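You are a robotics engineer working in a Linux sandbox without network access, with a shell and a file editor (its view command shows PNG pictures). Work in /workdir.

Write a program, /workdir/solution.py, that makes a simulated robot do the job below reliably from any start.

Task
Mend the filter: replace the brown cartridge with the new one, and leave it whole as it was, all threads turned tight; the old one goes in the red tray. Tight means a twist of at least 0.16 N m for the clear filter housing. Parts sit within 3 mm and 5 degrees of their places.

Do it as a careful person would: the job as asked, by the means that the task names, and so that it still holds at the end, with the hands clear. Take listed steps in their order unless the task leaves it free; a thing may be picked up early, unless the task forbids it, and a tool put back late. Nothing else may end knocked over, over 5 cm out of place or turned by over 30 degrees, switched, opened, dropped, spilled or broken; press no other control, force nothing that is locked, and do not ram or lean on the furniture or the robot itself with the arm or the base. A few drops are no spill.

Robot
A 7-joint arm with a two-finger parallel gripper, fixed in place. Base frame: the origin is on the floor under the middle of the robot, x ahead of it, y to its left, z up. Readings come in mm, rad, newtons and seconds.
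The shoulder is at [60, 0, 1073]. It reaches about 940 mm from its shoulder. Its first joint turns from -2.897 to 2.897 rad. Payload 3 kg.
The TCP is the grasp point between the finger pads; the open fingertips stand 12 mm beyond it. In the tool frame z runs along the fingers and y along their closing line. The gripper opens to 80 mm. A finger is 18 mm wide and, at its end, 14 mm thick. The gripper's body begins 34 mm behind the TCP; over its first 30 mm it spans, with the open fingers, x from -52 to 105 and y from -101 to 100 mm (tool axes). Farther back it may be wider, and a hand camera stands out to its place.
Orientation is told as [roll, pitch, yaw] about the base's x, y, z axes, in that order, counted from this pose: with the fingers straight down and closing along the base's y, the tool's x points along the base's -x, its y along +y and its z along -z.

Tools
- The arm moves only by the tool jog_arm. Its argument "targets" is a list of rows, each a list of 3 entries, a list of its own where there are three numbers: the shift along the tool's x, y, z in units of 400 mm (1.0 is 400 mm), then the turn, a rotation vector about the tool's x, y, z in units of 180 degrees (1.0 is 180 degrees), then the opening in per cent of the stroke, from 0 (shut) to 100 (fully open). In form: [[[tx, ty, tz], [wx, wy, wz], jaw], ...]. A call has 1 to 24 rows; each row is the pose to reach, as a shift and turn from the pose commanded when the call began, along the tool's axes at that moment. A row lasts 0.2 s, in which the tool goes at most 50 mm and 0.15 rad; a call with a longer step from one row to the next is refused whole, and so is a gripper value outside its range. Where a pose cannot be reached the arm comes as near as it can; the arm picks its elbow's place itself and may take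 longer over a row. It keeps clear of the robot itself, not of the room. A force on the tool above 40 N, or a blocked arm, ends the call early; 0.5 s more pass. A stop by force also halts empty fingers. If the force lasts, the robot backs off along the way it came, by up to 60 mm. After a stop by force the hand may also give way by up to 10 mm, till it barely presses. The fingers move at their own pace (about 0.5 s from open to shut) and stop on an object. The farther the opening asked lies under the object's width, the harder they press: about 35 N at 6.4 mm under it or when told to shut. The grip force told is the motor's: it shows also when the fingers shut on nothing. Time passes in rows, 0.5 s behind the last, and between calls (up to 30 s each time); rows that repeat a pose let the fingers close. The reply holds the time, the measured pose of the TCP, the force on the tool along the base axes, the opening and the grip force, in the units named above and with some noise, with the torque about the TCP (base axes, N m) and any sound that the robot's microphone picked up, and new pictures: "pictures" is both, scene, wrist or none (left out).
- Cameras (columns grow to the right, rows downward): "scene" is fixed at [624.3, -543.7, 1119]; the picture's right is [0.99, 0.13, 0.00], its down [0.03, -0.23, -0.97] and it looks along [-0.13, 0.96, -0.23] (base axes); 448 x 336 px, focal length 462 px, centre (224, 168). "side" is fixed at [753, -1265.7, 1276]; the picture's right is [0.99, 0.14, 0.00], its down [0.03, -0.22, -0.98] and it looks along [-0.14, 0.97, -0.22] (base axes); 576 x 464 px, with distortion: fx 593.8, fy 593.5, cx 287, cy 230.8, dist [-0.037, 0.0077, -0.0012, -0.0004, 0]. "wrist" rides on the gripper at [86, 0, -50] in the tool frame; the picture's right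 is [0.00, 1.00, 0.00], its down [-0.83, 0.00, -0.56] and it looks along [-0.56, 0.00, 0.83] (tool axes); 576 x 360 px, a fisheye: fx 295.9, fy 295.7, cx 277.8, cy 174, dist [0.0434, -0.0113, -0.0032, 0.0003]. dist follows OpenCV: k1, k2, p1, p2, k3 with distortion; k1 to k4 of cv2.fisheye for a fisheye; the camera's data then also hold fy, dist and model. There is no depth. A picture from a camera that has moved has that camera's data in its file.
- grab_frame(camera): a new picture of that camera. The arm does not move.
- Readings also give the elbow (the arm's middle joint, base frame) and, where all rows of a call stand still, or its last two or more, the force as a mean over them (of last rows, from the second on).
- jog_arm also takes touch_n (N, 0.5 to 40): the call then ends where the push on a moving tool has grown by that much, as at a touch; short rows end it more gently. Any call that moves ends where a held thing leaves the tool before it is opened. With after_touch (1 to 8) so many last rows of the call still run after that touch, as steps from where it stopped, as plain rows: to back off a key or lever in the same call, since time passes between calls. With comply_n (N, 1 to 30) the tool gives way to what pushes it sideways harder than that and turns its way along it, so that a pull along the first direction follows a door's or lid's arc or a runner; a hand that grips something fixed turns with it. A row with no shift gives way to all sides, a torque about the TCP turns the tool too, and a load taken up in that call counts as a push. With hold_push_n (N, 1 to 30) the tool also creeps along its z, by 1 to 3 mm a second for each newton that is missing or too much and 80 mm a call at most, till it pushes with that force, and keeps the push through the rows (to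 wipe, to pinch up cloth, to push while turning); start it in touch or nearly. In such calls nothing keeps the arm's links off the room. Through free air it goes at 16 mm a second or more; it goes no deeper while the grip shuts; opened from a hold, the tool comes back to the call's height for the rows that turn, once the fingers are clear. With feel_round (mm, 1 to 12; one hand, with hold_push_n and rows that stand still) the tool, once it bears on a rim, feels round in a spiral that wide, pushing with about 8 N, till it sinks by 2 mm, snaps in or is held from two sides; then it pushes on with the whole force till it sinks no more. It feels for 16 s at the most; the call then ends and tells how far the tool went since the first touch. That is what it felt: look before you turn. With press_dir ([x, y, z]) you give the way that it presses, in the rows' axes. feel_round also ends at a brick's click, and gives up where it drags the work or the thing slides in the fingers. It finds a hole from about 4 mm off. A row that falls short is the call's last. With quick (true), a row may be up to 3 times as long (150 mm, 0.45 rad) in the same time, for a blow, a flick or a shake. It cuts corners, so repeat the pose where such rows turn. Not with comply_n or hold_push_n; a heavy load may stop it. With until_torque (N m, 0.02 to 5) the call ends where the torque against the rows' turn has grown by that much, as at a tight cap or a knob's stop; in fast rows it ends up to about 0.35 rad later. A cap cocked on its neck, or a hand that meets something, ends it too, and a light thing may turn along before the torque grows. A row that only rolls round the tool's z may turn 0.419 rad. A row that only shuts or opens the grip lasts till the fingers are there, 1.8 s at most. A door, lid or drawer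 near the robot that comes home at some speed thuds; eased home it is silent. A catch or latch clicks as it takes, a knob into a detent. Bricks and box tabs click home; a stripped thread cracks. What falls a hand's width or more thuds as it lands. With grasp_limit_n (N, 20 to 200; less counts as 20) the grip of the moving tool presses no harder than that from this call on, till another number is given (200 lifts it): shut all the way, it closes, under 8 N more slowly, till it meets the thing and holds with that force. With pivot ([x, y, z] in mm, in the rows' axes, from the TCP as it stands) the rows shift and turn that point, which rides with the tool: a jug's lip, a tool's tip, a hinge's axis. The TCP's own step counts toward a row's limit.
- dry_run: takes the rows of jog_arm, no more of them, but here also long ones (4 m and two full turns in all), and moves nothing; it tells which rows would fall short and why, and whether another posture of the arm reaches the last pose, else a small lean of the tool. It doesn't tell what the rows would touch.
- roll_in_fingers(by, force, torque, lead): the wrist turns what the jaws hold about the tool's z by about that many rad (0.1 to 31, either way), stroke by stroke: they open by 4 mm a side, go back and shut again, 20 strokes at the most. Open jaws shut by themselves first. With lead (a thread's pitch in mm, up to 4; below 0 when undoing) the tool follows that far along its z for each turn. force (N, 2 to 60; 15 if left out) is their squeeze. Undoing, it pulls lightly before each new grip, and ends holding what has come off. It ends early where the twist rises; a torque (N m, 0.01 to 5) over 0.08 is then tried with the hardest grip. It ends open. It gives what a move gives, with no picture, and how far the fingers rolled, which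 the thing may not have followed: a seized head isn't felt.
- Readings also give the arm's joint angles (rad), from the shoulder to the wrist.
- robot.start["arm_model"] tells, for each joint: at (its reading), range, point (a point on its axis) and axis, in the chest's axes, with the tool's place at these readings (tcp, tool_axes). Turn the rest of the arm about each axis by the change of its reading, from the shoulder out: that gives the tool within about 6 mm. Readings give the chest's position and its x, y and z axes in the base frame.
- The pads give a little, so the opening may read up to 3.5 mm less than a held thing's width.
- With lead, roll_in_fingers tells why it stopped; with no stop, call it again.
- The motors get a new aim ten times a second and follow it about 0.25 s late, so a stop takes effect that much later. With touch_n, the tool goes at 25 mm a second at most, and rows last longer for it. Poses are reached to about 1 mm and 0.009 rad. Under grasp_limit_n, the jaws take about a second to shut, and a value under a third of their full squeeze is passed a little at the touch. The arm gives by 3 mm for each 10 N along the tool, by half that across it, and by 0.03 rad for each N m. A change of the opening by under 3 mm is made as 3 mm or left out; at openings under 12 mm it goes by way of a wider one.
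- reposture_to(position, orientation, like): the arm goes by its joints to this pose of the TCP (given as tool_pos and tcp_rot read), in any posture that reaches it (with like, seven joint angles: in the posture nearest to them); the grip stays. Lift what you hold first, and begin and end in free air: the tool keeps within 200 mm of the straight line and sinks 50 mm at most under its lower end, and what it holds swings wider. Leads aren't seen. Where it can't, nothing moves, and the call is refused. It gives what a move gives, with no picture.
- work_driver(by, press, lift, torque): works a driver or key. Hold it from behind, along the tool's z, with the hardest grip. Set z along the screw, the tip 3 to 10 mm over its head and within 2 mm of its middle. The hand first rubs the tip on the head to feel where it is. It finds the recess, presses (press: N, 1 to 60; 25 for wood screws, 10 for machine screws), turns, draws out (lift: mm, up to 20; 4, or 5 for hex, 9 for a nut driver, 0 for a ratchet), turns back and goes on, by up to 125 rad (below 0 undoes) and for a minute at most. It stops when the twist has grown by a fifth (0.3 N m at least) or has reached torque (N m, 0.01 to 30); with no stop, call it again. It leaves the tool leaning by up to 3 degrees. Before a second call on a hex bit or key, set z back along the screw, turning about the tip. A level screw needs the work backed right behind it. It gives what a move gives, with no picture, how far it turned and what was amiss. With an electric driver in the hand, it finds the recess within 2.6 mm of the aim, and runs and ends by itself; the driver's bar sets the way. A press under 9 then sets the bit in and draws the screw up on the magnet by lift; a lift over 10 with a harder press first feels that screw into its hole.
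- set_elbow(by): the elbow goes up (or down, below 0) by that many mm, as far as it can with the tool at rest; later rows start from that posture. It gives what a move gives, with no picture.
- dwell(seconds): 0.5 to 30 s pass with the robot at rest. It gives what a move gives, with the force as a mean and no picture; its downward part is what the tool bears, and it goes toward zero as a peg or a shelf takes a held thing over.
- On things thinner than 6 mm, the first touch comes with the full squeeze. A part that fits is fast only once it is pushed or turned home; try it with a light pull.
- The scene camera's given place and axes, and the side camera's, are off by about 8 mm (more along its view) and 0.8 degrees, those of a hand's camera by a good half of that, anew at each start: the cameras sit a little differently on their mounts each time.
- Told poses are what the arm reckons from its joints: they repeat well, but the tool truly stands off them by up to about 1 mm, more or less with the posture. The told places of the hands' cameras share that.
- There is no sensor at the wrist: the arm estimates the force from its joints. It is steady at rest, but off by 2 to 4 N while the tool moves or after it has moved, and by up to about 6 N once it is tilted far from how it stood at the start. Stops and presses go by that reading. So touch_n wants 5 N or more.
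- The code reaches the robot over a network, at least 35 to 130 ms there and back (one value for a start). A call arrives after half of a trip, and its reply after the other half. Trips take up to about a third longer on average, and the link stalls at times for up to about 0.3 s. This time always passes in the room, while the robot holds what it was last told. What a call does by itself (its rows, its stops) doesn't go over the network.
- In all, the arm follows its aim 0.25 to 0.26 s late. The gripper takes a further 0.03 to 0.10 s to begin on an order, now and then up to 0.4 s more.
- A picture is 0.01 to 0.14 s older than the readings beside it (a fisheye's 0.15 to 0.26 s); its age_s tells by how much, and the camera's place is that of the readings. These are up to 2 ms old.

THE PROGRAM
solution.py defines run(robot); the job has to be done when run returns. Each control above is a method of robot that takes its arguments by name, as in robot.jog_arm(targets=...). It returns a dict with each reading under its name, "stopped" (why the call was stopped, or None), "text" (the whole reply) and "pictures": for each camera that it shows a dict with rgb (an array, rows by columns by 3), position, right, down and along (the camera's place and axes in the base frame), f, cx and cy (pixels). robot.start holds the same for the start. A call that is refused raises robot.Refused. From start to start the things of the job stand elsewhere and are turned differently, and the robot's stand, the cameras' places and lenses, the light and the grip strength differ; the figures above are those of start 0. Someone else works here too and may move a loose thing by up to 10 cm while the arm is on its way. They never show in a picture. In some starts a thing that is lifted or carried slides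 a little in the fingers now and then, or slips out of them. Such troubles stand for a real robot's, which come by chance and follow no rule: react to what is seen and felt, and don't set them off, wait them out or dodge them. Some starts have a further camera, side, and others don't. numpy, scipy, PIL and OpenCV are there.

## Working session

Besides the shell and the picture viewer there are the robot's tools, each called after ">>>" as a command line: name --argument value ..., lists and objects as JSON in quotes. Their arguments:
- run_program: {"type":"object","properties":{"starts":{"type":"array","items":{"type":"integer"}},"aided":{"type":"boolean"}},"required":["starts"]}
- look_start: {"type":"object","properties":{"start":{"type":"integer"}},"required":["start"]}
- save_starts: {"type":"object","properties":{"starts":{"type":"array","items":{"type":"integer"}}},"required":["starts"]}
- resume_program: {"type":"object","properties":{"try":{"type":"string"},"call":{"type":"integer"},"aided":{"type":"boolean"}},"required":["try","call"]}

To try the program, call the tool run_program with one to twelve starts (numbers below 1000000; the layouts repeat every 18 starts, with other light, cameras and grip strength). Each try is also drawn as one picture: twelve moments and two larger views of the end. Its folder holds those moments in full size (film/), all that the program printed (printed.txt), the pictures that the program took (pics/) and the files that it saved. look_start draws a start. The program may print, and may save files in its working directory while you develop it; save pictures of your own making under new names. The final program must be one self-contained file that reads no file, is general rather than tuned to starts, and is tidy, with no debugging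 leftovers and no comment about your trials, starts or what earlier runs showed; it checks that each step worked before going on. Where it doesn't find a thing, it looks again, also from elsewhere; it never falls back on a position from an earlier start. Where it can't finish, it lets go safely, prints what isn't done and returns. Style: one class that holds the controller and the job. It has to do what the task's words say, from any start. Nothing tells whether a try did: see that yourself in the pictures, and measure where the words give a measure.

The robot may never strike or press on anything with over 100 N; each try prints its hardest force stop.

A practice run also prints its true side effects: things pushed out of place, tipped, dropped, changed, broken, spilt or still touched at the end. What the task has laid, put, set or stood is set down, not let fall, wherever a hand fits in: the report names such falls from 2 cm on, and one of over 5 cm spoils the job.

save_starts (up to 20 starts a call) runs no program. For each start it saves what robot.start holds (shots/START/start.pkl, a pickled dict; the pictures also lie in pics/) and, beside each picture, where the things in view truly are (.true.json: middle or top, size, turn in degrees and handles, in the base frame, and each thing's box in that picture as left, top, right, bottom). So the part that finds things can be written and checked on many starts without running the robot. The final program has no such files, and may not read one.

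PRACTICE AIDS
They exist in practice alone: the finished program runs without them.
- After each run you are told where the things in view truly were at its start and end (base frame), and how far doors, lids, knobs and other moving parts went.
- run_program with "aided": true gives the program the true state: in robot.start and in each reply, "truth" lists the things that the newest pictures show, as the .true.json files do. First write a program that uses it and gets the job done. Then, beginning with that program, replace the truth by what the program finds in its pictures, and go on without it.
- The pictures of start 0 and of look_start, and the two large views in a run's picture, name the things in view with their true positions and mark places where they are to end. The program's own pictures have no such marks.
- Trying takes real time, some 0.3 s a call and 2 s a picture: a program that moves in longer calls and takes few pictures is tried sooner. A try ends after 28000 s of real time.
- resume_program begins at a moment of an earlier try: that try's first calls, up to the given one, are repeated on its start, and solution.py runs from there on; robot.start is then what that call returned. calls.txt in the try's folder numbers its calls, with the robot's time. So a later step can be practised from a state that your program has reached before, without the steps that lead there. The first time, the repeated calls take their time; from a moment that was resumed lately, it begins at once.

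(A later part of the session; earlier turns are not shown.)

```bash
cd /workdir && ls && ls dev src && wc -l src/*.py && cat src/a_head.py
```

```text
dev
pics
runs
shots
solution.py
src
src_v1
start0
dev:
appr.py
base.py
bend.npy
bendfit.py
build.sh
c.png
cam.py
e1.py
e10.py
e11.py
e12.py
e13.py
e2.py
e3.py
e4.py
e5.py
e6.py
e7.py
e8.py
e9.py
ed1.py
ed2.py
ed3.py
ed4.py
ends.py
exp1.py
exp_head.py
fault.py
fp.py
gb.py
gully.py
held.pkl
heldset.py
hook.py
ih1.txt
inhand.py
land.py
lay.py
layouts.pkl
lib.py
lying.py
m.png
m1.png
m_hou.png
m_new.png
m_scene0.png
m_scene1.png
m_wrist0.png
m_wrist1.png
mat2.py
matchk.py
mc.py
mc2.py
mont.py
moves.py
p2.py
p3.py
p4.py
p5.py
p6.py
park.py
plan.py
res.sh
resume.py
roller.py
show.py
slips.py
stats.py
sub.py
swivel.py
t1.py
t2.py
t3.pkl
t3.py
t4.pkl
t4.py
t5.py
t6.pkl
t6.py
t7.py
t8.py
t9.py
truth.json
tz.pkl
tz.py
tz2.py
tz3.py
z1.py

src:
a_head.py
b_vision.py
c_find.py
d_plan.py
e_robot.py
   81 src/a_head.py
  367 src/b_vision.py
  115 src/c_find.py
  155 src/d_plan.py
  814 src/e_robot.py
 1532 total
"""Replaces the cartridge of a tap filter.

Lengths are in mm, angles in rad, places in the base frame. Things are found by matching the outlines of their
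known shapes to the pictures. A round thing has a `base` (the middle of its open end) and an `axis` (towards its
closed end); a flat one has its middle as `base` and the direction of its long side as `axis`. A pose of the hand is
[x, y, z, heading, tilt]: the fingers close level, and `tilt` swings them from straight down towards `heading`.
"""
from collections import deque, namedtuple
from contextlib import suppress
from itertools import product
from types import SimpleNamespace

import cv2
import numpy as np
from scipy.optimize import least_squares
from scipy.spatial import ConvexHull
from scipy.spatial.transform import Rotation

UP = np.array([0.0, 0.0, 1.0])
RISE = np.array([0.0, 0.0, 1.0, 0.0, 0.0])

# ---------------------------------------------------------------- the things

NEW, OLD, HOUSING = "new cartridge", "brown cartridge", "housing"

# A piece of a round thing. Each end is None (no edge to see), JOINT (meets the next piece) or a free rim's bevel.
Piece = namedtuple("Piece", "colour radius low high ends")
# A rectangle with walls of `height` under it, leaning by `lean` about its long side.
Plate = namedtuple("Plate", "colour length width height lean")
JOINT = "joint"


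def cartridge_pieces(caps, pleats):
    return (Piece(caps, 20.0, 0.0, 8.5, (0.0, JOINT)),
            Piece(pleats, 19.2, 8.5, 94.0, (None, None)),
            Piece(caps, 20.0, 94.0, 103.0, (JOINT, 3.0)))


def housing_pieces(low):
    return (Piece("black", 29.0, low, low + 13.5, (0.5, JOINT)),
            Piece("clear", 27.5, low + 13.5, low + 120.0, (None, None)),
            Piece("black", 28.9, low + 120.0, low + 139.0, (JOINT, 2.0)))


SEAT = {NEW: 34.0, OLD: 34.0, HOUSING: 22.0}  # how high each part's base sits over the foot's
FOOT_TOP = Piece("grey", 61.7, 20.8, 21.0, (0.0, 0.0))
SHAPES = {
    NEW: cartridge_pieces("blue", "pale"),
    OLD: cartridge_pieces("olive", "brown"),
    HOUSING: housing_pieces(0.0),
    "foot": (FOOT_TOP, Piece("black", 23.4, 21.0, 34.0, (0.0, 1.5)), Piece("grey", 7.0, 34.0, 54.0, (None, None))),
    "foot's top": (FOOT_TOP,),
    "closed filter": (FOOT_TOP, *housing_pieces(SEAT[HOUSING])),
    "mat": Plate("blue", 560.0, 170.0, 0.0, 0.0),
    "tray": Plate("red", 126.0, 126.0, 30.0, 0.0),
    "leaflet": Plate("white", 420.0, 328.0, 0.0, 0.94),
}
SPOUT = np.linspace([0.0, 58.0, 63.0], [87.0, 70.0, 63.0], 12)  # along its top, in the foot's axes
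MAT_THICKNESS, TRAY_DEPTH = 8.0, 26.0
# How far a thing has to sink past what it goes over or into, on the way to its place.
PASSES_OVER = {(NEW, "foot"): 20.0, (HOUSING, "foot"): 106.0, (OLD, "tray"): TRAY_DEPTH}
SNAG = {NEW: 10.0, HOUSING: 1.5}  # a part that bears more than this above its seat may have missed the way in
THREAD, LEAD = 6 * np.pi, 3.0 / (2 * np.pi)  # the housing's thread: its whole turn, and mm for each rad

# ---------------------------------------------------------------- the robot

SHOULDER = np.array([60.0, 0.0, 1073.0])
UPPER_ARM, FOREARM = 326.6, 392.8
STRETCH = 713.0  # how far the wrist may be from the shoulder
LEAST_BEND = -0.3  # of the hand against the forearm, with the elbow up
CAMERA = np.array([86.0, 0.0, -50.0])
HEADINGS = (-1.6, 3.3)  # what the last joint allows, counted from the bearing of the hand
# A finger, from its tip backwards: tool z, and how far its two faces stand out from the pad.
FINGER = ((12.0, -1.5, 16.0), (-11.0, -1.5, 22.0), (-12.0, 4.0, 23.0), (-26.0, 14.0, 40.0), (-50.0, 14.0, 46.0))
GRIP_DEPTH = {NEW: 20.0, OLD: 20.0, HOUSING: 13.0}  # from the end at which a thing is taken to the TCP
OPENING = {NEW: 64.0, OLD: 64.0, HOUSING: 80.0}
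CLEARANCE = 24.0  # kept under and around a load, which may slide in the fingers
TILTS = np.array([0, 0.15, -0.15, 0.3, -0.3, 0.45, -0.45, 0.6, -0.6, 0.7, -0.7, 0.8, -0.8])
STROKE = 4.0  # how far the wrist turns the housing in one grip
TIGHT = (0.44, 0.34)  # N m, kept up, that count as tight before and at the thread's end; the foot stays put under them
SEEN, SEEN_AGAIN = 0.48, 0.4  # the least likeness that counts as seeing a thing: anywhere, and where it is expected
```

```bash
cd /workdir && cat src/d_plan.py
```

```text
# ---------------------------------------------------------------- the hand among the things

def rotation_of(poses):
    """The tool's axes, as columns."""
    ahead, tilt = flat(poses[..., 3]), poses[..., 4:]
    y, z = np.cross(UP, ahead), np.sin(tilt) * ahead - np.cos(tilt) * UP
    return np.stack([np.cross(y, z), y, z], -1)


def poses_of(positions, headings, tilts):
    headings, tilts = np.broadcast_arrays(headings, tilts)
    return np.concatenate([np.broadcast_to(positions, (*tilts.shape, 3)), headings[..., None], tilts[..., None]], -1)


def wrapped(angle):
    return (angle + np.pi) % (2 * np.pi) - np.pi


def bearing(points):
    return np.arctan2(points[..., 1] - SHOULDER[1], points[..., 0] - SHOULDER[0])


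def wrist_of(poses):
    """Where the arm's wrist has to be."""
    along, towards = rotation_of(poses)[..., 2], SHOULDER - poses[..., :3]
    return poses[..., :3] - 207 * along + 88 * unit(towards - dot(towards, along)[..., None] * along)


def strain(poses):
    """How awkward poses are for the arm; infinite where it can't take them."""
    wrist = wrist_of(poses)
    stretch, twist = np.linalg.norm(wrist - SHOULDER, axis=-1), poses[..., 3] - bearing(wrist)
    tilt, outward = abs(poses[..., 4]), poses[..., 4] * np.cos(twist)
    at_wrist = np.arccos(np.minimum((stretch ** 2 + FOREARM ** 2 - UPPER_ARM ** 2) / (2 * stretch * FOREARM), 1))
    bend = np.arccos((SHOULDER[2] - wrist[..., 2]) / stretch) - at_wrist - outward
    slack = np.hypot(np.maximum(bend - LEAST_BEND, 0), tilt * np.sin(twist))
    possible = (stretch < STRETCH) & (twist > HEADINGS[0]) & (twist < HEADINGS[1]) & (tilt < 1.05) & (slack > 0.15)
    cost = 2.2 * ramp(stretch, STRETCH - 33, STRETCH) + 3 * ramp(slack, 0.7, 0.15) ** 2 + 0.05 * abs(twist)
    return np.where(possible, cost + tilt + 2 * np.maximum(-outward, 0), np.inf)


def within_reach(poses, stretch=STRETCH + 1):
    """The poses, drawn towards the robot as far as the arm's length calls for."""
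    poses = poses.copy()
    for _ in range(4):
        wrist = wrist_of(poses)
        excess = np.maximum(np.linalg.norm(wrist - SHOULDER, axis=-1, keepdims=True) - stretch, 0)
        poses[..., :3] -= excess * flat(bearing(wrist))
    return poses


def path(start, goal, step):
    """Poses from just after `start` up to `goal`, no farther apart than one row may go."""
    change = goal - start
    count = int(max(np.linalg.norm(change[:3]) / step, np.linalg.norm(change[3:]) / 0.13)) + 1
    return np.linspace(start, goal, count + 1)[1:]


def in_tool(item, position, rotation):
    return thing(item.name, (item.base - position) @ rotation, item.axis @ rotation, item.score)


def in_room(held, position, rotation):
    return thing(held.name, position + rotation @ held.base, rotation @ held.axis, held.score)


def headings_for(item):
    """The headings at which the fingers close across a round thing."""
    if stands(item):
        return bearing(item.base) + np.arange(HEADINGS[0] + 0.1, HEADINGS[1], 0.25)
    return heading_of(item.axis) + np.pi * np.arange(-2, 3)


def grip_on(item, headings, tilts, by_end=False):
    """Poses that take a round thing by an end, or else as near to its middle as the gripper's body allows."""
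    poses, half, radius = poses_of(item.base, headings, tilts), half_length(item.shape), item.shape[0].radius
    along = rotation_of(poses)[..., 2]
    slant = along @ item.axis
    depth = np.minimum((30 - radius * np.sqrt(np.maximum(1 - slant ** 2, 0))) / (abs(slant) + 1e-6), half)
    depth = np.where(by_end | (abs(slant) > 0.6), np.minimum(depth, GRIP_DEPTH[item.name]), depth)
    poses[..., :3] = middle_of(item) - (np.sign(slant) * (half - depth))[..., None] * item.axis
    if not stands(item):
        poses[..., 2] += 3
    return poses


def grips_on(item):
    """All the ways to take a round thing."""
    return np.reshape([grip_on(item, headings_for(item)[:, None], TILTS, by_end) for by_end in (False, True)], (-1, 5))


def strokes_on(item, step):
    """The poses that set the shut fingertips on top of a lying thing, and how they then go to shift it by `step`. Where
    it rolls, they start behind its crest, go about twice as far as it does and end lower."""
    across = unit(np.cross(UP, item.axis))
    rolled = (step @ across) * across
    top = middle_of(item) + item.shape[0].radius * UP - 0.34 * rolled
    headings = headings_for(thing(item.name, top))[:, None]
    poses = np.reshape([poses_of(top + shift * item.axis, headings, TILTS) for shift in (0, -25, 25)], (-1, 5))
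    rotations = rotation_of(poses)
    poses[:, :3] -= 9 * np.sign(poses[:, 4:]) * rotations[..., 0] + FINGER[0][0] * rotations[..., 2]
    poses = poses[np.isfinite(strain(poses))]
    run = np.append(step + 0.9 * rolled - 0.25 * np.linalg.norm(rolled) * UP, (0, 0))
    return poses[hand_gaps(poses + 10 * RISE, 0.0, surface_of(item)) > 3], run


def placings(held, goal, headings):
    """Poses that bring a held thing to the base and axis of `goal`."""
    tilts = wrapped(np.arctan2(goal.axis[2], flat(headings) @ goal.axis) - np.arctan2(-held.axis[2], -held.axis[0]))
    poses = poses_of(goal.base, headings, tilts)
    poses[..., :3] -= rotation_of(poses) @ held.base
    return poses


def best_of(places, count):
    return sorted(places, key=lambda place: place.score)[:count]


def surface_of(item):
    """Points on a thing, close enough together that the hand can't pass between them."""
    if isinstance(item.shape, Plate):
        plate = item.shape
        across = np.cos(plate.lean) * np.cross(UP, item.axis) + np.sin(plate.lean) * UP
        steps = np.linspace(-0.5, 0.5, 13)
        return np.array([item.base + a * plate.length * item.axis + b * plate.width * across
                         for a in steps for b in steps if plate.lean or max(abs(a), abs(b)) == 0.5])
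    return np.concatenate([item.base + height * item.axis + piece.radius * ring_about(item.axis, piece.radius // 2.5 + 2)
                           for piece in item.shape
                           for height in np.linspace(piece.high, piece.low, int((piece.high - piece.low) / 22 + 1.7))])


def hand_boxes(opening):
    """Boxes (low corner, high corner) that hold the half of the hand with y above 0, in the tool's axes, and the room
    that its finger needs to close."""
    pad = opening / 2
    return np.array([[[-9, pad - 12, -11], [9, pad + 16, 12]], [[-10, pad - 12, -34], [10, pad + 36, -11]],
                     [[-25, 0, -60], [25, 101, -34]], [[-34, 0, -135], [34, 101, -60]],
                     [[-52, 0, -110], [105, 32, -34]], [[-65, 0, -290], [65, 65, -95]]])


def hand_gaps(poses, opening, points):
    """For each pose, how far the hand and the forearm stay from the points."""
    local, wrist = (points - poses[:, None, :3]) @ rotation_of(poses), wrist_of(poses)[:, None]
    local[..., 1] = abs(local[..., 1])
    gaps = [np.linalg.norm(local - np.clip(local, *box), axis=-1) for box in hand_boxes(opening)]
    forearm = unit(SHOULDER - wrist)
    nearest = wrist + np.clip(dot(points - wrist, forearm), 0, 250)[..., None] * forearm
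    return np.min([*gaps, np.linalg.norm(points - nearest, axis=-1) - 65], (0, 2))


def crowding(gaps):
    """The cost of coming that near to something."""
    return np.where(gaps > 3, 2 * ramp(gaps, 28, 3), np.inf)
```

```bash
cd /workdir && sed -n 1,420p src/e_robot.py
```

```text
# ---------------------------------------------------------------- the robot and its job

class Setback(Exception):
    """A step did not work out. The job goes on from whatever a new look shows."""


class FilterMender:
    def __init__(self, robot):
        self.robot, self.reading = robot, robot.start
        self.aim = self.measured()  # the best guess at the commanded position and rotation
        self.opening = 80.0
        self.cast, self.mount = (0.0, 0.0), np.zeros(6)
        self.things, self.edges, self.spout = {}, None, None
        self.held = None  # in the tool's axes
        self.ends_unknown = set()
        self.engaged = THREAD  # how far the housing is screwed on
        self.idle_twists = deque(maxlen=22)  # the last readings with an empty hand: they tell the reading's zero
        self.calibrated = self.unsure = self.tight = False
        self.setbacks = 0  # since the last part was handled as meant
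        self.chance = np.random.default_rng(0)

    # ------------------------------------------------------------ moving

    def measured(self):
        rotation = Rotation.from_euler("xyz", self.reading["tcp_rot"]).as_matrix() @ np.diag([-1.0, 1.0, -1.0])
        return np.array(self.reading["tool_pos"], float), rotation

    def pose(self):
        position, rotation = self.aim
        rough = bearing(position) - self.reading["joint angles"][6]
        heading = rough + wrapped(heading_of(rotation[:, 1]) - np.pi / 2 - rough)
        return np.array([*position, heading, np.arctan2(rotation[:, 2] @ flat(heading), -rotation[2, 2])])

    def down(self):
        """The way down, in the tool's axes."""
        return (-self.aim[1][2]).tolist()

    def jog(self, shifts, turns, **options):
        """Runs rows given in mm and rad along the tool's axes. Returns whether the robot stopped them."""
        rows = [[(shift / 400).tolist(), (turn / np.pi).tolist(), self.opening / 0.8] for shift, turn in zip(shifts, turns)]
        self.reading = self.robot.jog_arm(targets=rows, **options)
        stopped = self.reading["stopped"]
        (position, rotation), (aimed_position, aimed_rotation) = self.measured(), self.aim
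        lag = aimed_position + aimed_rotation @ shifts[-1] - position
        twist = (Rotation.from_matrix(rotation.T @ aimed_rotation) * Rotation.from_rotvec(turns[-1])).as_rotvec()
        self.aim = position, rotation
        if not self.held:
            self.idle_twists.append(self.reading["ft_torque"][2])
        elif not self.grips(self.held.name):
            name, self.held = self.held.name, None
            self.things.pop(name)
            raise Setback(f"the {name} slipped out of the fingers")
        if stopped and (not options or "left the tool" in stopped):
            raise Setback(stopped)
        if stopped or "hold_push_n" in options:
            return True
        if np.linalg.norm(lag) > 12 or np.linalg.norm(twist) > 0.1:
            raise Setback("the arm fell short of a pose")
        self.aim = (position + 0.6 * np.clip(lag, -1, 1),
                    rotation @ Rotation.from_rotvec(0.6 * np.clip(twist, -0.008, 0.008)).as_matrix())
        return False

    def stay(self, rows, **options):
        self.jog(np.zeros((rows, 3)), np.zeros((rows, 3)), **options)

    def set_opening(self, opening):
        self.opening = opening
        self.stay(3)

    def grips(self, name):
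        return -7 < self.reading["grip_width"] - 2 * SHAPES[name][0].radius < 2

    def move(self, *goals, step=None, **options):
        """Goes straight from goal to goal, gently with a load. Returns whether a touch ended it."""
        poses, start = [], self.pose()
        for goal in goals:
            if abs(goal - start).max() > 1e-6:
                poses += [*path(start, goal, step or (12.0 if self.held else 36.0)), goal]
            start = goal
        for first in range(0, len(poses), 22):
            rows, (position, rotation) = within_reach(np.array(poses[first:first + 22])), self.aim
            turns = Rotation.from_matrix(rotation.T @ rotation_of(rows)).as_rotvec()
            if self.jog((rows[:, :3] - position) @ rotation, turns, **options):
                return True
        return False

    def rise_to(self, height):
        """Eases the fingers open and takes the hand straight up."""
        self.set_opening(min(self.reading["grip_width"] + 24, 80.0))
        self.move(self.pose() + max(height - self.pose()[2], 0) * RISE)
        self.opening = 80.0
        self.unwind(2.0)

    def unwind(self, most):
        """Takes the arm to its usual posture if it is straight, or if its upper arm or forearm has rolled by over `most`."""
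        upper_roll, elbow, lower_roll = self.reading["joint angles"][2:5]
        if elbow < 0.6 or max(abs(upper_roll), abs(lower_roll)) > most:
            heading = float(bearing(self.pose()))
            self.reading = self.robot.reposture_to(position=(SHOULDER + 480 * flat(heading) + 50 * UP).tolist(),
                                                   orientation=[0, 0, heading], like=[heading, 0, 0, 2.1, 0, 1.1, 0])
            self.aim = self.measured()

    def travel(self, goal):
        """Goes up, across and down to a pose; with a load, no higher than the things on the way call for."""
        start = self.pose()
        way = np.vstack([start, path(start, goal, 12)])
        way[:, 2] = min(start[2], goal[2]) if self.held else max(min(start[2], goal[2]), self.level() + 195)
        for _ in range(40):
            low = self.clearance(within_reach(way), self.opening, self.held) < (CLEARANCE if self.held else 15)
            if not low.any():
                break
            way[low, 2] += 8
        way[[0, -1], 2] = np.maximum(way[[0, -1], 2], [start[2], goal[2]])
        heights = np.minimum(np.maximum.accumulate(way[:, 2]), np.maximum.accumulate(way[::-1, 2])[::-1])
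        corners = [(0, heights[0])]
        for i in np.flatnonzero(np.diff(heights)):
            at = i + (heights[i + 1] < heights[i])
            corners += [(at, heights[i]), (at, heights[i + 1])]
        corners.append((-1, heights[-1]))
        self.move(*[way[i] + (height - way[i, 2]) * RISE for i, height in corners], goal)

    def turn(self, angle, step, pull=0.0, **options):
        """Rolls the hand along the housing's thread, tightening above 0, and `pull` mm higher than the thread leads
        it. Returns how far it got."""
        before = self.pose()[3]
        angles = np.append(np.linspace(0, angle, int(abs(angle) / step) + 2)[0 if pull else 1:], angle)[:, None]
        self.jog((LEAD * angles - pull) * UP, angles * UP, **options)
        turned = before - self.pose()[3]
        self.engaged += turned
        self.centre_foot()
        return turned

    def centre_foot(self):
        """Shut jaws centre the hand on the cap: corrects the foot's place along their line."""
        position, rotation = self.measured()
        line, foot = rotation[:, 1] * (1, 1, 0), self.things["foot"]
        foot.base += line * (line @ (position - foot.base))

    # ------------------------------------------------------------ the room

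    def level(self):
        return self.things["mat"].base[2]

    def ground(self, points):
        """The height of what a thing would rest on."""
        heights = self.level() - MAT_THICKNESS * (beyond(self.things["mat"], points) > 0)
        if "tray" in self.things:
            tray = self.things["tray"]
            heights = np.where(beyond(tray, points) < 0, tray.base[2] - TRAY_DEPTH, heights)
        if "foot" in self.things:
            foot = self.things["foot"].base
            on_foot = np.linalg.norm((points - foot)[..., :2], axis=-1) < FOOT_TOP.radius
            heights = np.where(on_foot, foot[2] + FOOT_TOP.high, heights)
        return heights

    def margin(self, points):
        """How far points lie inside the table's edge."""
        return -(points[..., :2] @ self.edges[:, :2].T + self.edges[:, 2]).max(-1)

    def spots(self, centre, radius, step):
        points = grid(centre, radius, step).reshape(-1, 3)
        points[:, 2] = self.ground(points)
        return points[self.margin(points) > 35]

    def others(self, *names):
        """The things that stand about, besides those named and the one held."""
        skipped = (*names, "mat", self.held and self.held.name)
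        return [item for item in self.things.values() if item.name not in skipped]

    def obstacles(self, *names):
        points = [surface_of(item) for item in self.others(*names)]
        if "foot" in self.things and self.spout is not None:
            points += [self.things["foot"].base + self.spout + height * UP for height in (3, -15, -33)]
        return np.concatenate(points) if points else np.array([SHOULDER])

    def clearance(self, poses, opening, held=None, but=()):
        """For each pose, how far the hand and what it holds stay from the ground and from all things `but` those."""
        rotations, obstacles = rotation_of(poses), self.obstacles(*but)
        gaps = [hand_gaps(poses, opening, obstacles)]
        if held:
            local = (obstacles - poses[:, None, :3]) @ rotations
            middles, slants = poses[:, 2] + rotations[:, 2] @ middle_of(held), abs(rotations[:, 2] @ held.axis)
            sag = half_length(held.shape) * slants + held.shape[0].radius * np.sqrt(np.maximum(1 - slants ** 2, 0))
            gaps += [distance_to(held, local).min(1), middles - sag - self.level()]
        for low, high in hand_boxes(opening):
            corners = np.array([[x, y, high[2]] for x in (low[0], high[0]) for y in (-high[1], high[1])])
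            corners = poses[:, None, :3] + corners @ rotations.transpose(0, 2, 1)
            gaps.append(2 * (corners[..., 2] - self.ground(corners)).min(1))
        return np.min(gaps, 0)

    def cost(self, poses, name, absent=None, opening=None):
        """How ill poses serve to take or leave the thing named, were `absent` not there; infinite where they won't do.
        After setbacks, chance has a say, so that the same try isn't made over and over."""
        costs = np.maximum(strain(poses), strain(poses + 80 * RISE))
        possible = np.isfinite(costs)
        if possible.any():
            opening = OPENING[name] if opening is None else opening
            costs[possible] += crowding(self.clearance(poses[possible], opening, but=(name, absent)))
        return costs + max(self.setbacks - 1, 0) * self.chance.random(len(poses))

    def takeable(self, item):
        return np.isfinite(self.cost(grips_on(item), item.name)).any()

    def seat(self, name):
        """A part as it sits on the foot."""
        undone = (THREAD - np.clip(self.engaged, 0, THREAD)) * LEAD if name == HOUSING else 0.0
        return thing(name, self.things["foot"].base + (SEAT[name] + undone) * UP)

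    def seated(self, name):
        if name not in self.things or "foot" not in self.things:
            return False
        item = self.things[name]
        return item.axis[2] > 0.99 and np.linalg.norm(item.base - self.seat(name).base) < 6

    def binned(self):
        if OLD not in self.things or "tray" not in self.things:
            return False
        ends, tray = ends_of(self.things[OLD]), self.things["tray"]
        return beyond(tray, ends).max() < 0 and ends[:, 2].min() < tray.base[2] + 5

    def loose_parts(self, name):
        """The parts, besides the one named, that stand about and have yet to be taken."""
        return [part for part in self.others(name)
                if part.name in SEAT and not (self.seated(part.name) or part.name == OLD and self.binned())]

    # ------------------------------------------------------------ looking

    def view(self, picture):
        view = view_of(picture, self.cast, self.mount)
        mask_hand(view, *self.measured(), self.reading["grip_width"])
        return view

    def look(self):
        self.stay(1)
        return self.view(self.robot.grab_frame(camera="wrist")["pictures"]["wrist"])

    def viewpoint(self, target, distance, heading, lean):
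        """The pose that comes nearest to seeing a point from `distance`, leaning from straight down towards `heading`."""
        twists = HEADINGS[0] + 0.1, HEADINGS[1] - 0.1
        twist = np.clip(wrapped(heading - bearing(target) - np.mean(twists)) + np.mean(twists), *twists)
        pose = poses_of(target, bearing(target) + twist, lean - 0.42)
        pose[:3] -= distance * (np.sin(lean) * flat(pose[3]) - np.cos(lean) * UP) + rotation_of(pose) @ CAMERA
        for _ in range(30):
            pose = within_reach(pose, STRETCH - 30)
            if self.clearance(pose[None], self.opening)[0] > 30:
                break
            pose[2] += 15
        pose[3] = bearing(pose) + np.clip(pose[3] - bearing(pose), *twists)
        return pose

    def look_from(self, pose):
        self.travel(pose)
        return self.look()

    def survey(self, shift=0.0, distance=480.0):
        """Three views of the table from high up, aimed `shift` along the mat from its middle."""
        mat = self.things["mat"]
        ahead = np.cross(UP, mat.axis)
        ahead *= np.sign(ahead @ (mat.base - SHOULDER))
        targets = {side: mat.base + (shift + 75 * side) * np.cross(UP, ahead) - 30 * ahead for side in (-1, 0, 1)}
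        views = [self.look_from(self.viewpoint(target, distance, heading_of(ahead) - side / 2, 0.35))
                 for side, target in targets.items()]
        self.unwind(0.5)
        return views

    def blockers(self, name):
        """What may hide the thing named."""
        items = self.others(name) + ([in_room(self.held, *self.measured())] if self.held else [])
        return [item for item in items if not isinstance(item.shape, Plate)]

    def note(self, item, views, least):
        """Notes the exact pose of a thing if its likeness is high enough. Returns whether it is."""
        if item.score > least:
            (self.things[item.name],), _ = fit([item], [freedom_of(item, 2.0, 0.02)], views, self.blockers(item.name))
        return item.score > least

    def confirm(self, name, views, least=SEEN_AGAIN):
        """Whether the views show a thing where it is expected."""
        item = self.things[name]
        return self.note(track(item, freedom_of(item, 2.5), views, self.blockers(name)), views, least)

    def locate(self, name, views):
        """Searches the whole table for a thing. Returns whether it is there."""
        blockers, step = self.blockers(name), 10 if name in SEAT else SHAPES[name].width / 13
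        found = [search(name, self.spots(self.things["mat"].base, 620, step), views, blockers)]
        if name in SEAT and not (name == NEW and self.seated(OLD) or name == OLD and self.seated(NEW)):
            found.append(track(self.seat(name), freedom_of(self.seat(name), 1.0), views, blockers))
        seen = self.note(max(found, key=lambda item: item.score), views, SEEN)
        if seen and name in (NEW, HOUSING) and not self.seated(name):
            self.ends_unknown.add(name)
        return seen

    def tell_ends(self, name):
        """Looks at one end of a thing, to learn which way round it is."""
        item, options = self.things[name], []
        for sign in (np.sign(item.axis[2]),) if stands(item) else (-1, 1):
            face = middle_of(item) + sign * half_length(item.shape) * item.axis
            heading = bearing(face) if stands(item) else heading_of(-sign * item.axis)
            for swing in (0.0, -0.5, 0.5):
                pose = self.viewpoint(face, 230, heading + swing, 0.6 if stands(item) else 0.9)
                eye = pose[:3] + rotation_of(pose) @ CAMERA
                hides = any(hidden(face[None], eye, other.shape, other.base, other.axis)[0] for other in self.blockers(name))
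                options.append((strain(pose) + 5 * hides - 4 * sign * unit(eye - face) @ item.axis, sign, pose))
        _, sign, pose = min(options, key=lambda option: option[0])
        view = self.look_from(pose)
        if not self.confirm(name, [view]):
            raise Setback(f"the {name} is not where it was")
        item = self.things[name]
        reach = half_length(item.shape) * item.axis
        if shows_opening(item, middle_of(item) + sign * reach, view) == (sign > 0):
            self.things[name] = thing(name, middle_of(item) + reach, -item.axis)
        self.ends_unknown.discard(name)

    def measure_held(self, view):
        """Measures the held thing anew if the view clearly shows that it has slid or swung in the fingers."""
        position, rotation = self.measured()
        item, (x, y, _) = in_room(self.held, position, rotation), rotation.T
        lever = middle_of(item) - position
        swings = [np.append(np.cross(pivot, lever), np.cross(pivot, item.axis)) for pivot in (y, x)]
        freedom = np.array([[*(-3 * UP), 0, 0, 0], 0.035 * swings[0], 0.012 * swings[1],
                            [*(1.5 * x), 0, 0, 0], [*(0.4 * y), 0, 0, 0]])
        strict, guesses = SimpleNamespace(**{**vars(view), "contrasts": (0.04, 0.6)}), []
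        for amounts in product((0, 2.5, 5), (-6, -3, 0, 3, 6)):
            guesses.append(climb(thing(item.name, *moved(item, freedom[:2], amounts)), freedom, [strict], (5, 4, 3, 2.5)))
            guesses[-1].score -= 0.004 * np.abs(amounts).sum()
        best = max(guesses, key=lambda guess: guess.score)
        if best.score > max(0.58, climb(item, 0.25 * freedom, [strict], (3, 2.5)).score + 0.15):
            (best,), _ = fit([best], [freedom], [view])
            self.held = in_tool(best, position, rotation)

    def locate_foot(self, views):
        """Searches for the foot, and takes the parts that sit on it along. Returns whether it is seen."""
        riders, old = [name for name in SEAT if self.seated(name)], self.things.pop("foot")
        top = search("foot's top", self.spots(old.base, 200, 10), views)
        self.things["foot"] = thing("foot", top.base) if top.score > SEEN_AGAIN else old
        self.things.update({name: self.seat(name) for name in riders})
        seen = self.confirm("foot", views)
        self.spout = spout_of(views, self.things["foot"])
        return seen

    def follow(self, name, view):
        """How far the foot or the tray has been moved. If the view doesn't show it in its place, looks from higher up."""
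        before = self.things[name].base
        if not self.confirm(name, [view], SEEN_AGAIN if name == "foot" else 0.6):
            views = [view, self.look_from(within_reach(self.pose() + 100 * RISE))]
            if not (self.locate_foot(views) if name == "foot" else self.locate(name, views)):
                raise Setback(f"the {name} is not where it was")
        return self.things[name].base - before

    def find_missing(self):
        """Searches from other sides for the things whose places are still not known."""
        for shift in (220.0, -220.0):
            missing = [name for name in ("tray", HOUSING, NEW, OLD) if name not in self.things]
            views = self.survey(shift, 420.0) if missing else []
            for name in missing:
                self.locate(name, views)

    def review(self):
        """Looks over the whole table and finds every thing anew."""
        self.rise_to(self.level() + 215)
        views = self.survey(30.0 * (self.setbacks % 3))
        if not self.confirm("foot", views, SEEN):
            self.locate_foot(views)
        for name in ("tray", HOUSING, NEW, OLD):
            covered = name in (NEW, OLD) and self.seated(name) and self.seated(HOUSING)
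            if name in self.things and not covered and not self.confirm(name, views, SEEN):
                del self.things[name]
            if name not in self.things:
                self.locate(name, views)
        self.find_missing()
        self.unsure = False

    def first_views(self):
        """The pictures of the start or, if they have led nowhere, a look around."""
        if not self.setbacks:
            return [self.view(picture) if name == "wrist" else view_of(picture)
                    for name, picture in self.robot.start["pictures"].items()]
        views = []
        self.rise_to(SHOULDER[2] + 80)
        for heading in np.linspace(-1.2, 1.2, 5) + self.chance.uniform(-0.3, 0.3):
            self.move(poses_of(SHOULDER + 430 * flat(heading) + 80 * UP, heading, 0.3))
            views.append(self.look())
        return views

    def get_bearings(self):
        """Finds the mat and the things, and measures the table's height and the wrist camera's mount."""
        self.things = {"mat": locate_mat(self.first_views(), SHOULDER, 1100, np.arange(500, 1000, 25))}
        if not self.things["mat"].score:
            raise Setback("the mat is not to be seen")
        views = self.survey()
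        mat = locate_mat(views, self.things["mat"].base, 600, self.level() + np.arange(-140, 141, 14))
        self.cast = cast_of(views[1], mat)
        for view in views:
            view.colours = colour_maps(view.tones, self.cast)
        mat = climb(mat, freedom_of(mat, 12, 10), views, (16, 12, 8, 6, 5))
        (mat,), _ = fit([mat], [freedom_of(mat, 12, 20)], views, reaches=(14, 10, 7, 5))
        self.things["mat"] = mat
        self.edges = table_edges(views, mat)
        self.locate("leaflet", views)
        closed = search("closed filter", self.spots(mat.base, 400, 10), views)
        if closed.score < SEEN:
            raise Setback("the filter is not to be seen")

        self.note_filter(closed)
        above = poses_of(closed.base + 225 * UP, bearing(closed.base), 0.0)
        views += [self.look_from(above + (0, 0, 0, twist, 0)) for twist in (-1.4, 2.8, 0.7)]
        closed = climb(closed, freedom_of(closed, 4, 5), views[3:], (10, 8, 6))
        (closed,), self.mount = fit([closed], [freedom_of(closed, 8, 10)], views, mount=self.mount,
                                    reaches=(14, 12, 10, 8, 6, 4))
        mat.base[2] = closed.base[2] = self.feel_top(closed) - closed.shape[-1].high
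        mat = climb(mat, freedom_of(mat, 12, 0.01), views, (16, 12, 8, 6, 4))
        (closed, mat), self.mount = fit([closed, mat], [freedom_of(closed, 4, 0.01), freedom_of(mat, 8, 0.01)], views,
                                        mount=self.mount, reaches=(10, 8, 6, 4, 3, 2))
        self.things = {"mat": mat}
        self.note_filter(closed)
        self.spout = spout_of(views, self.things["foot"])
        for name in ("leaflet", "tray", NEW):
            self.locate(name, views[:3])
```

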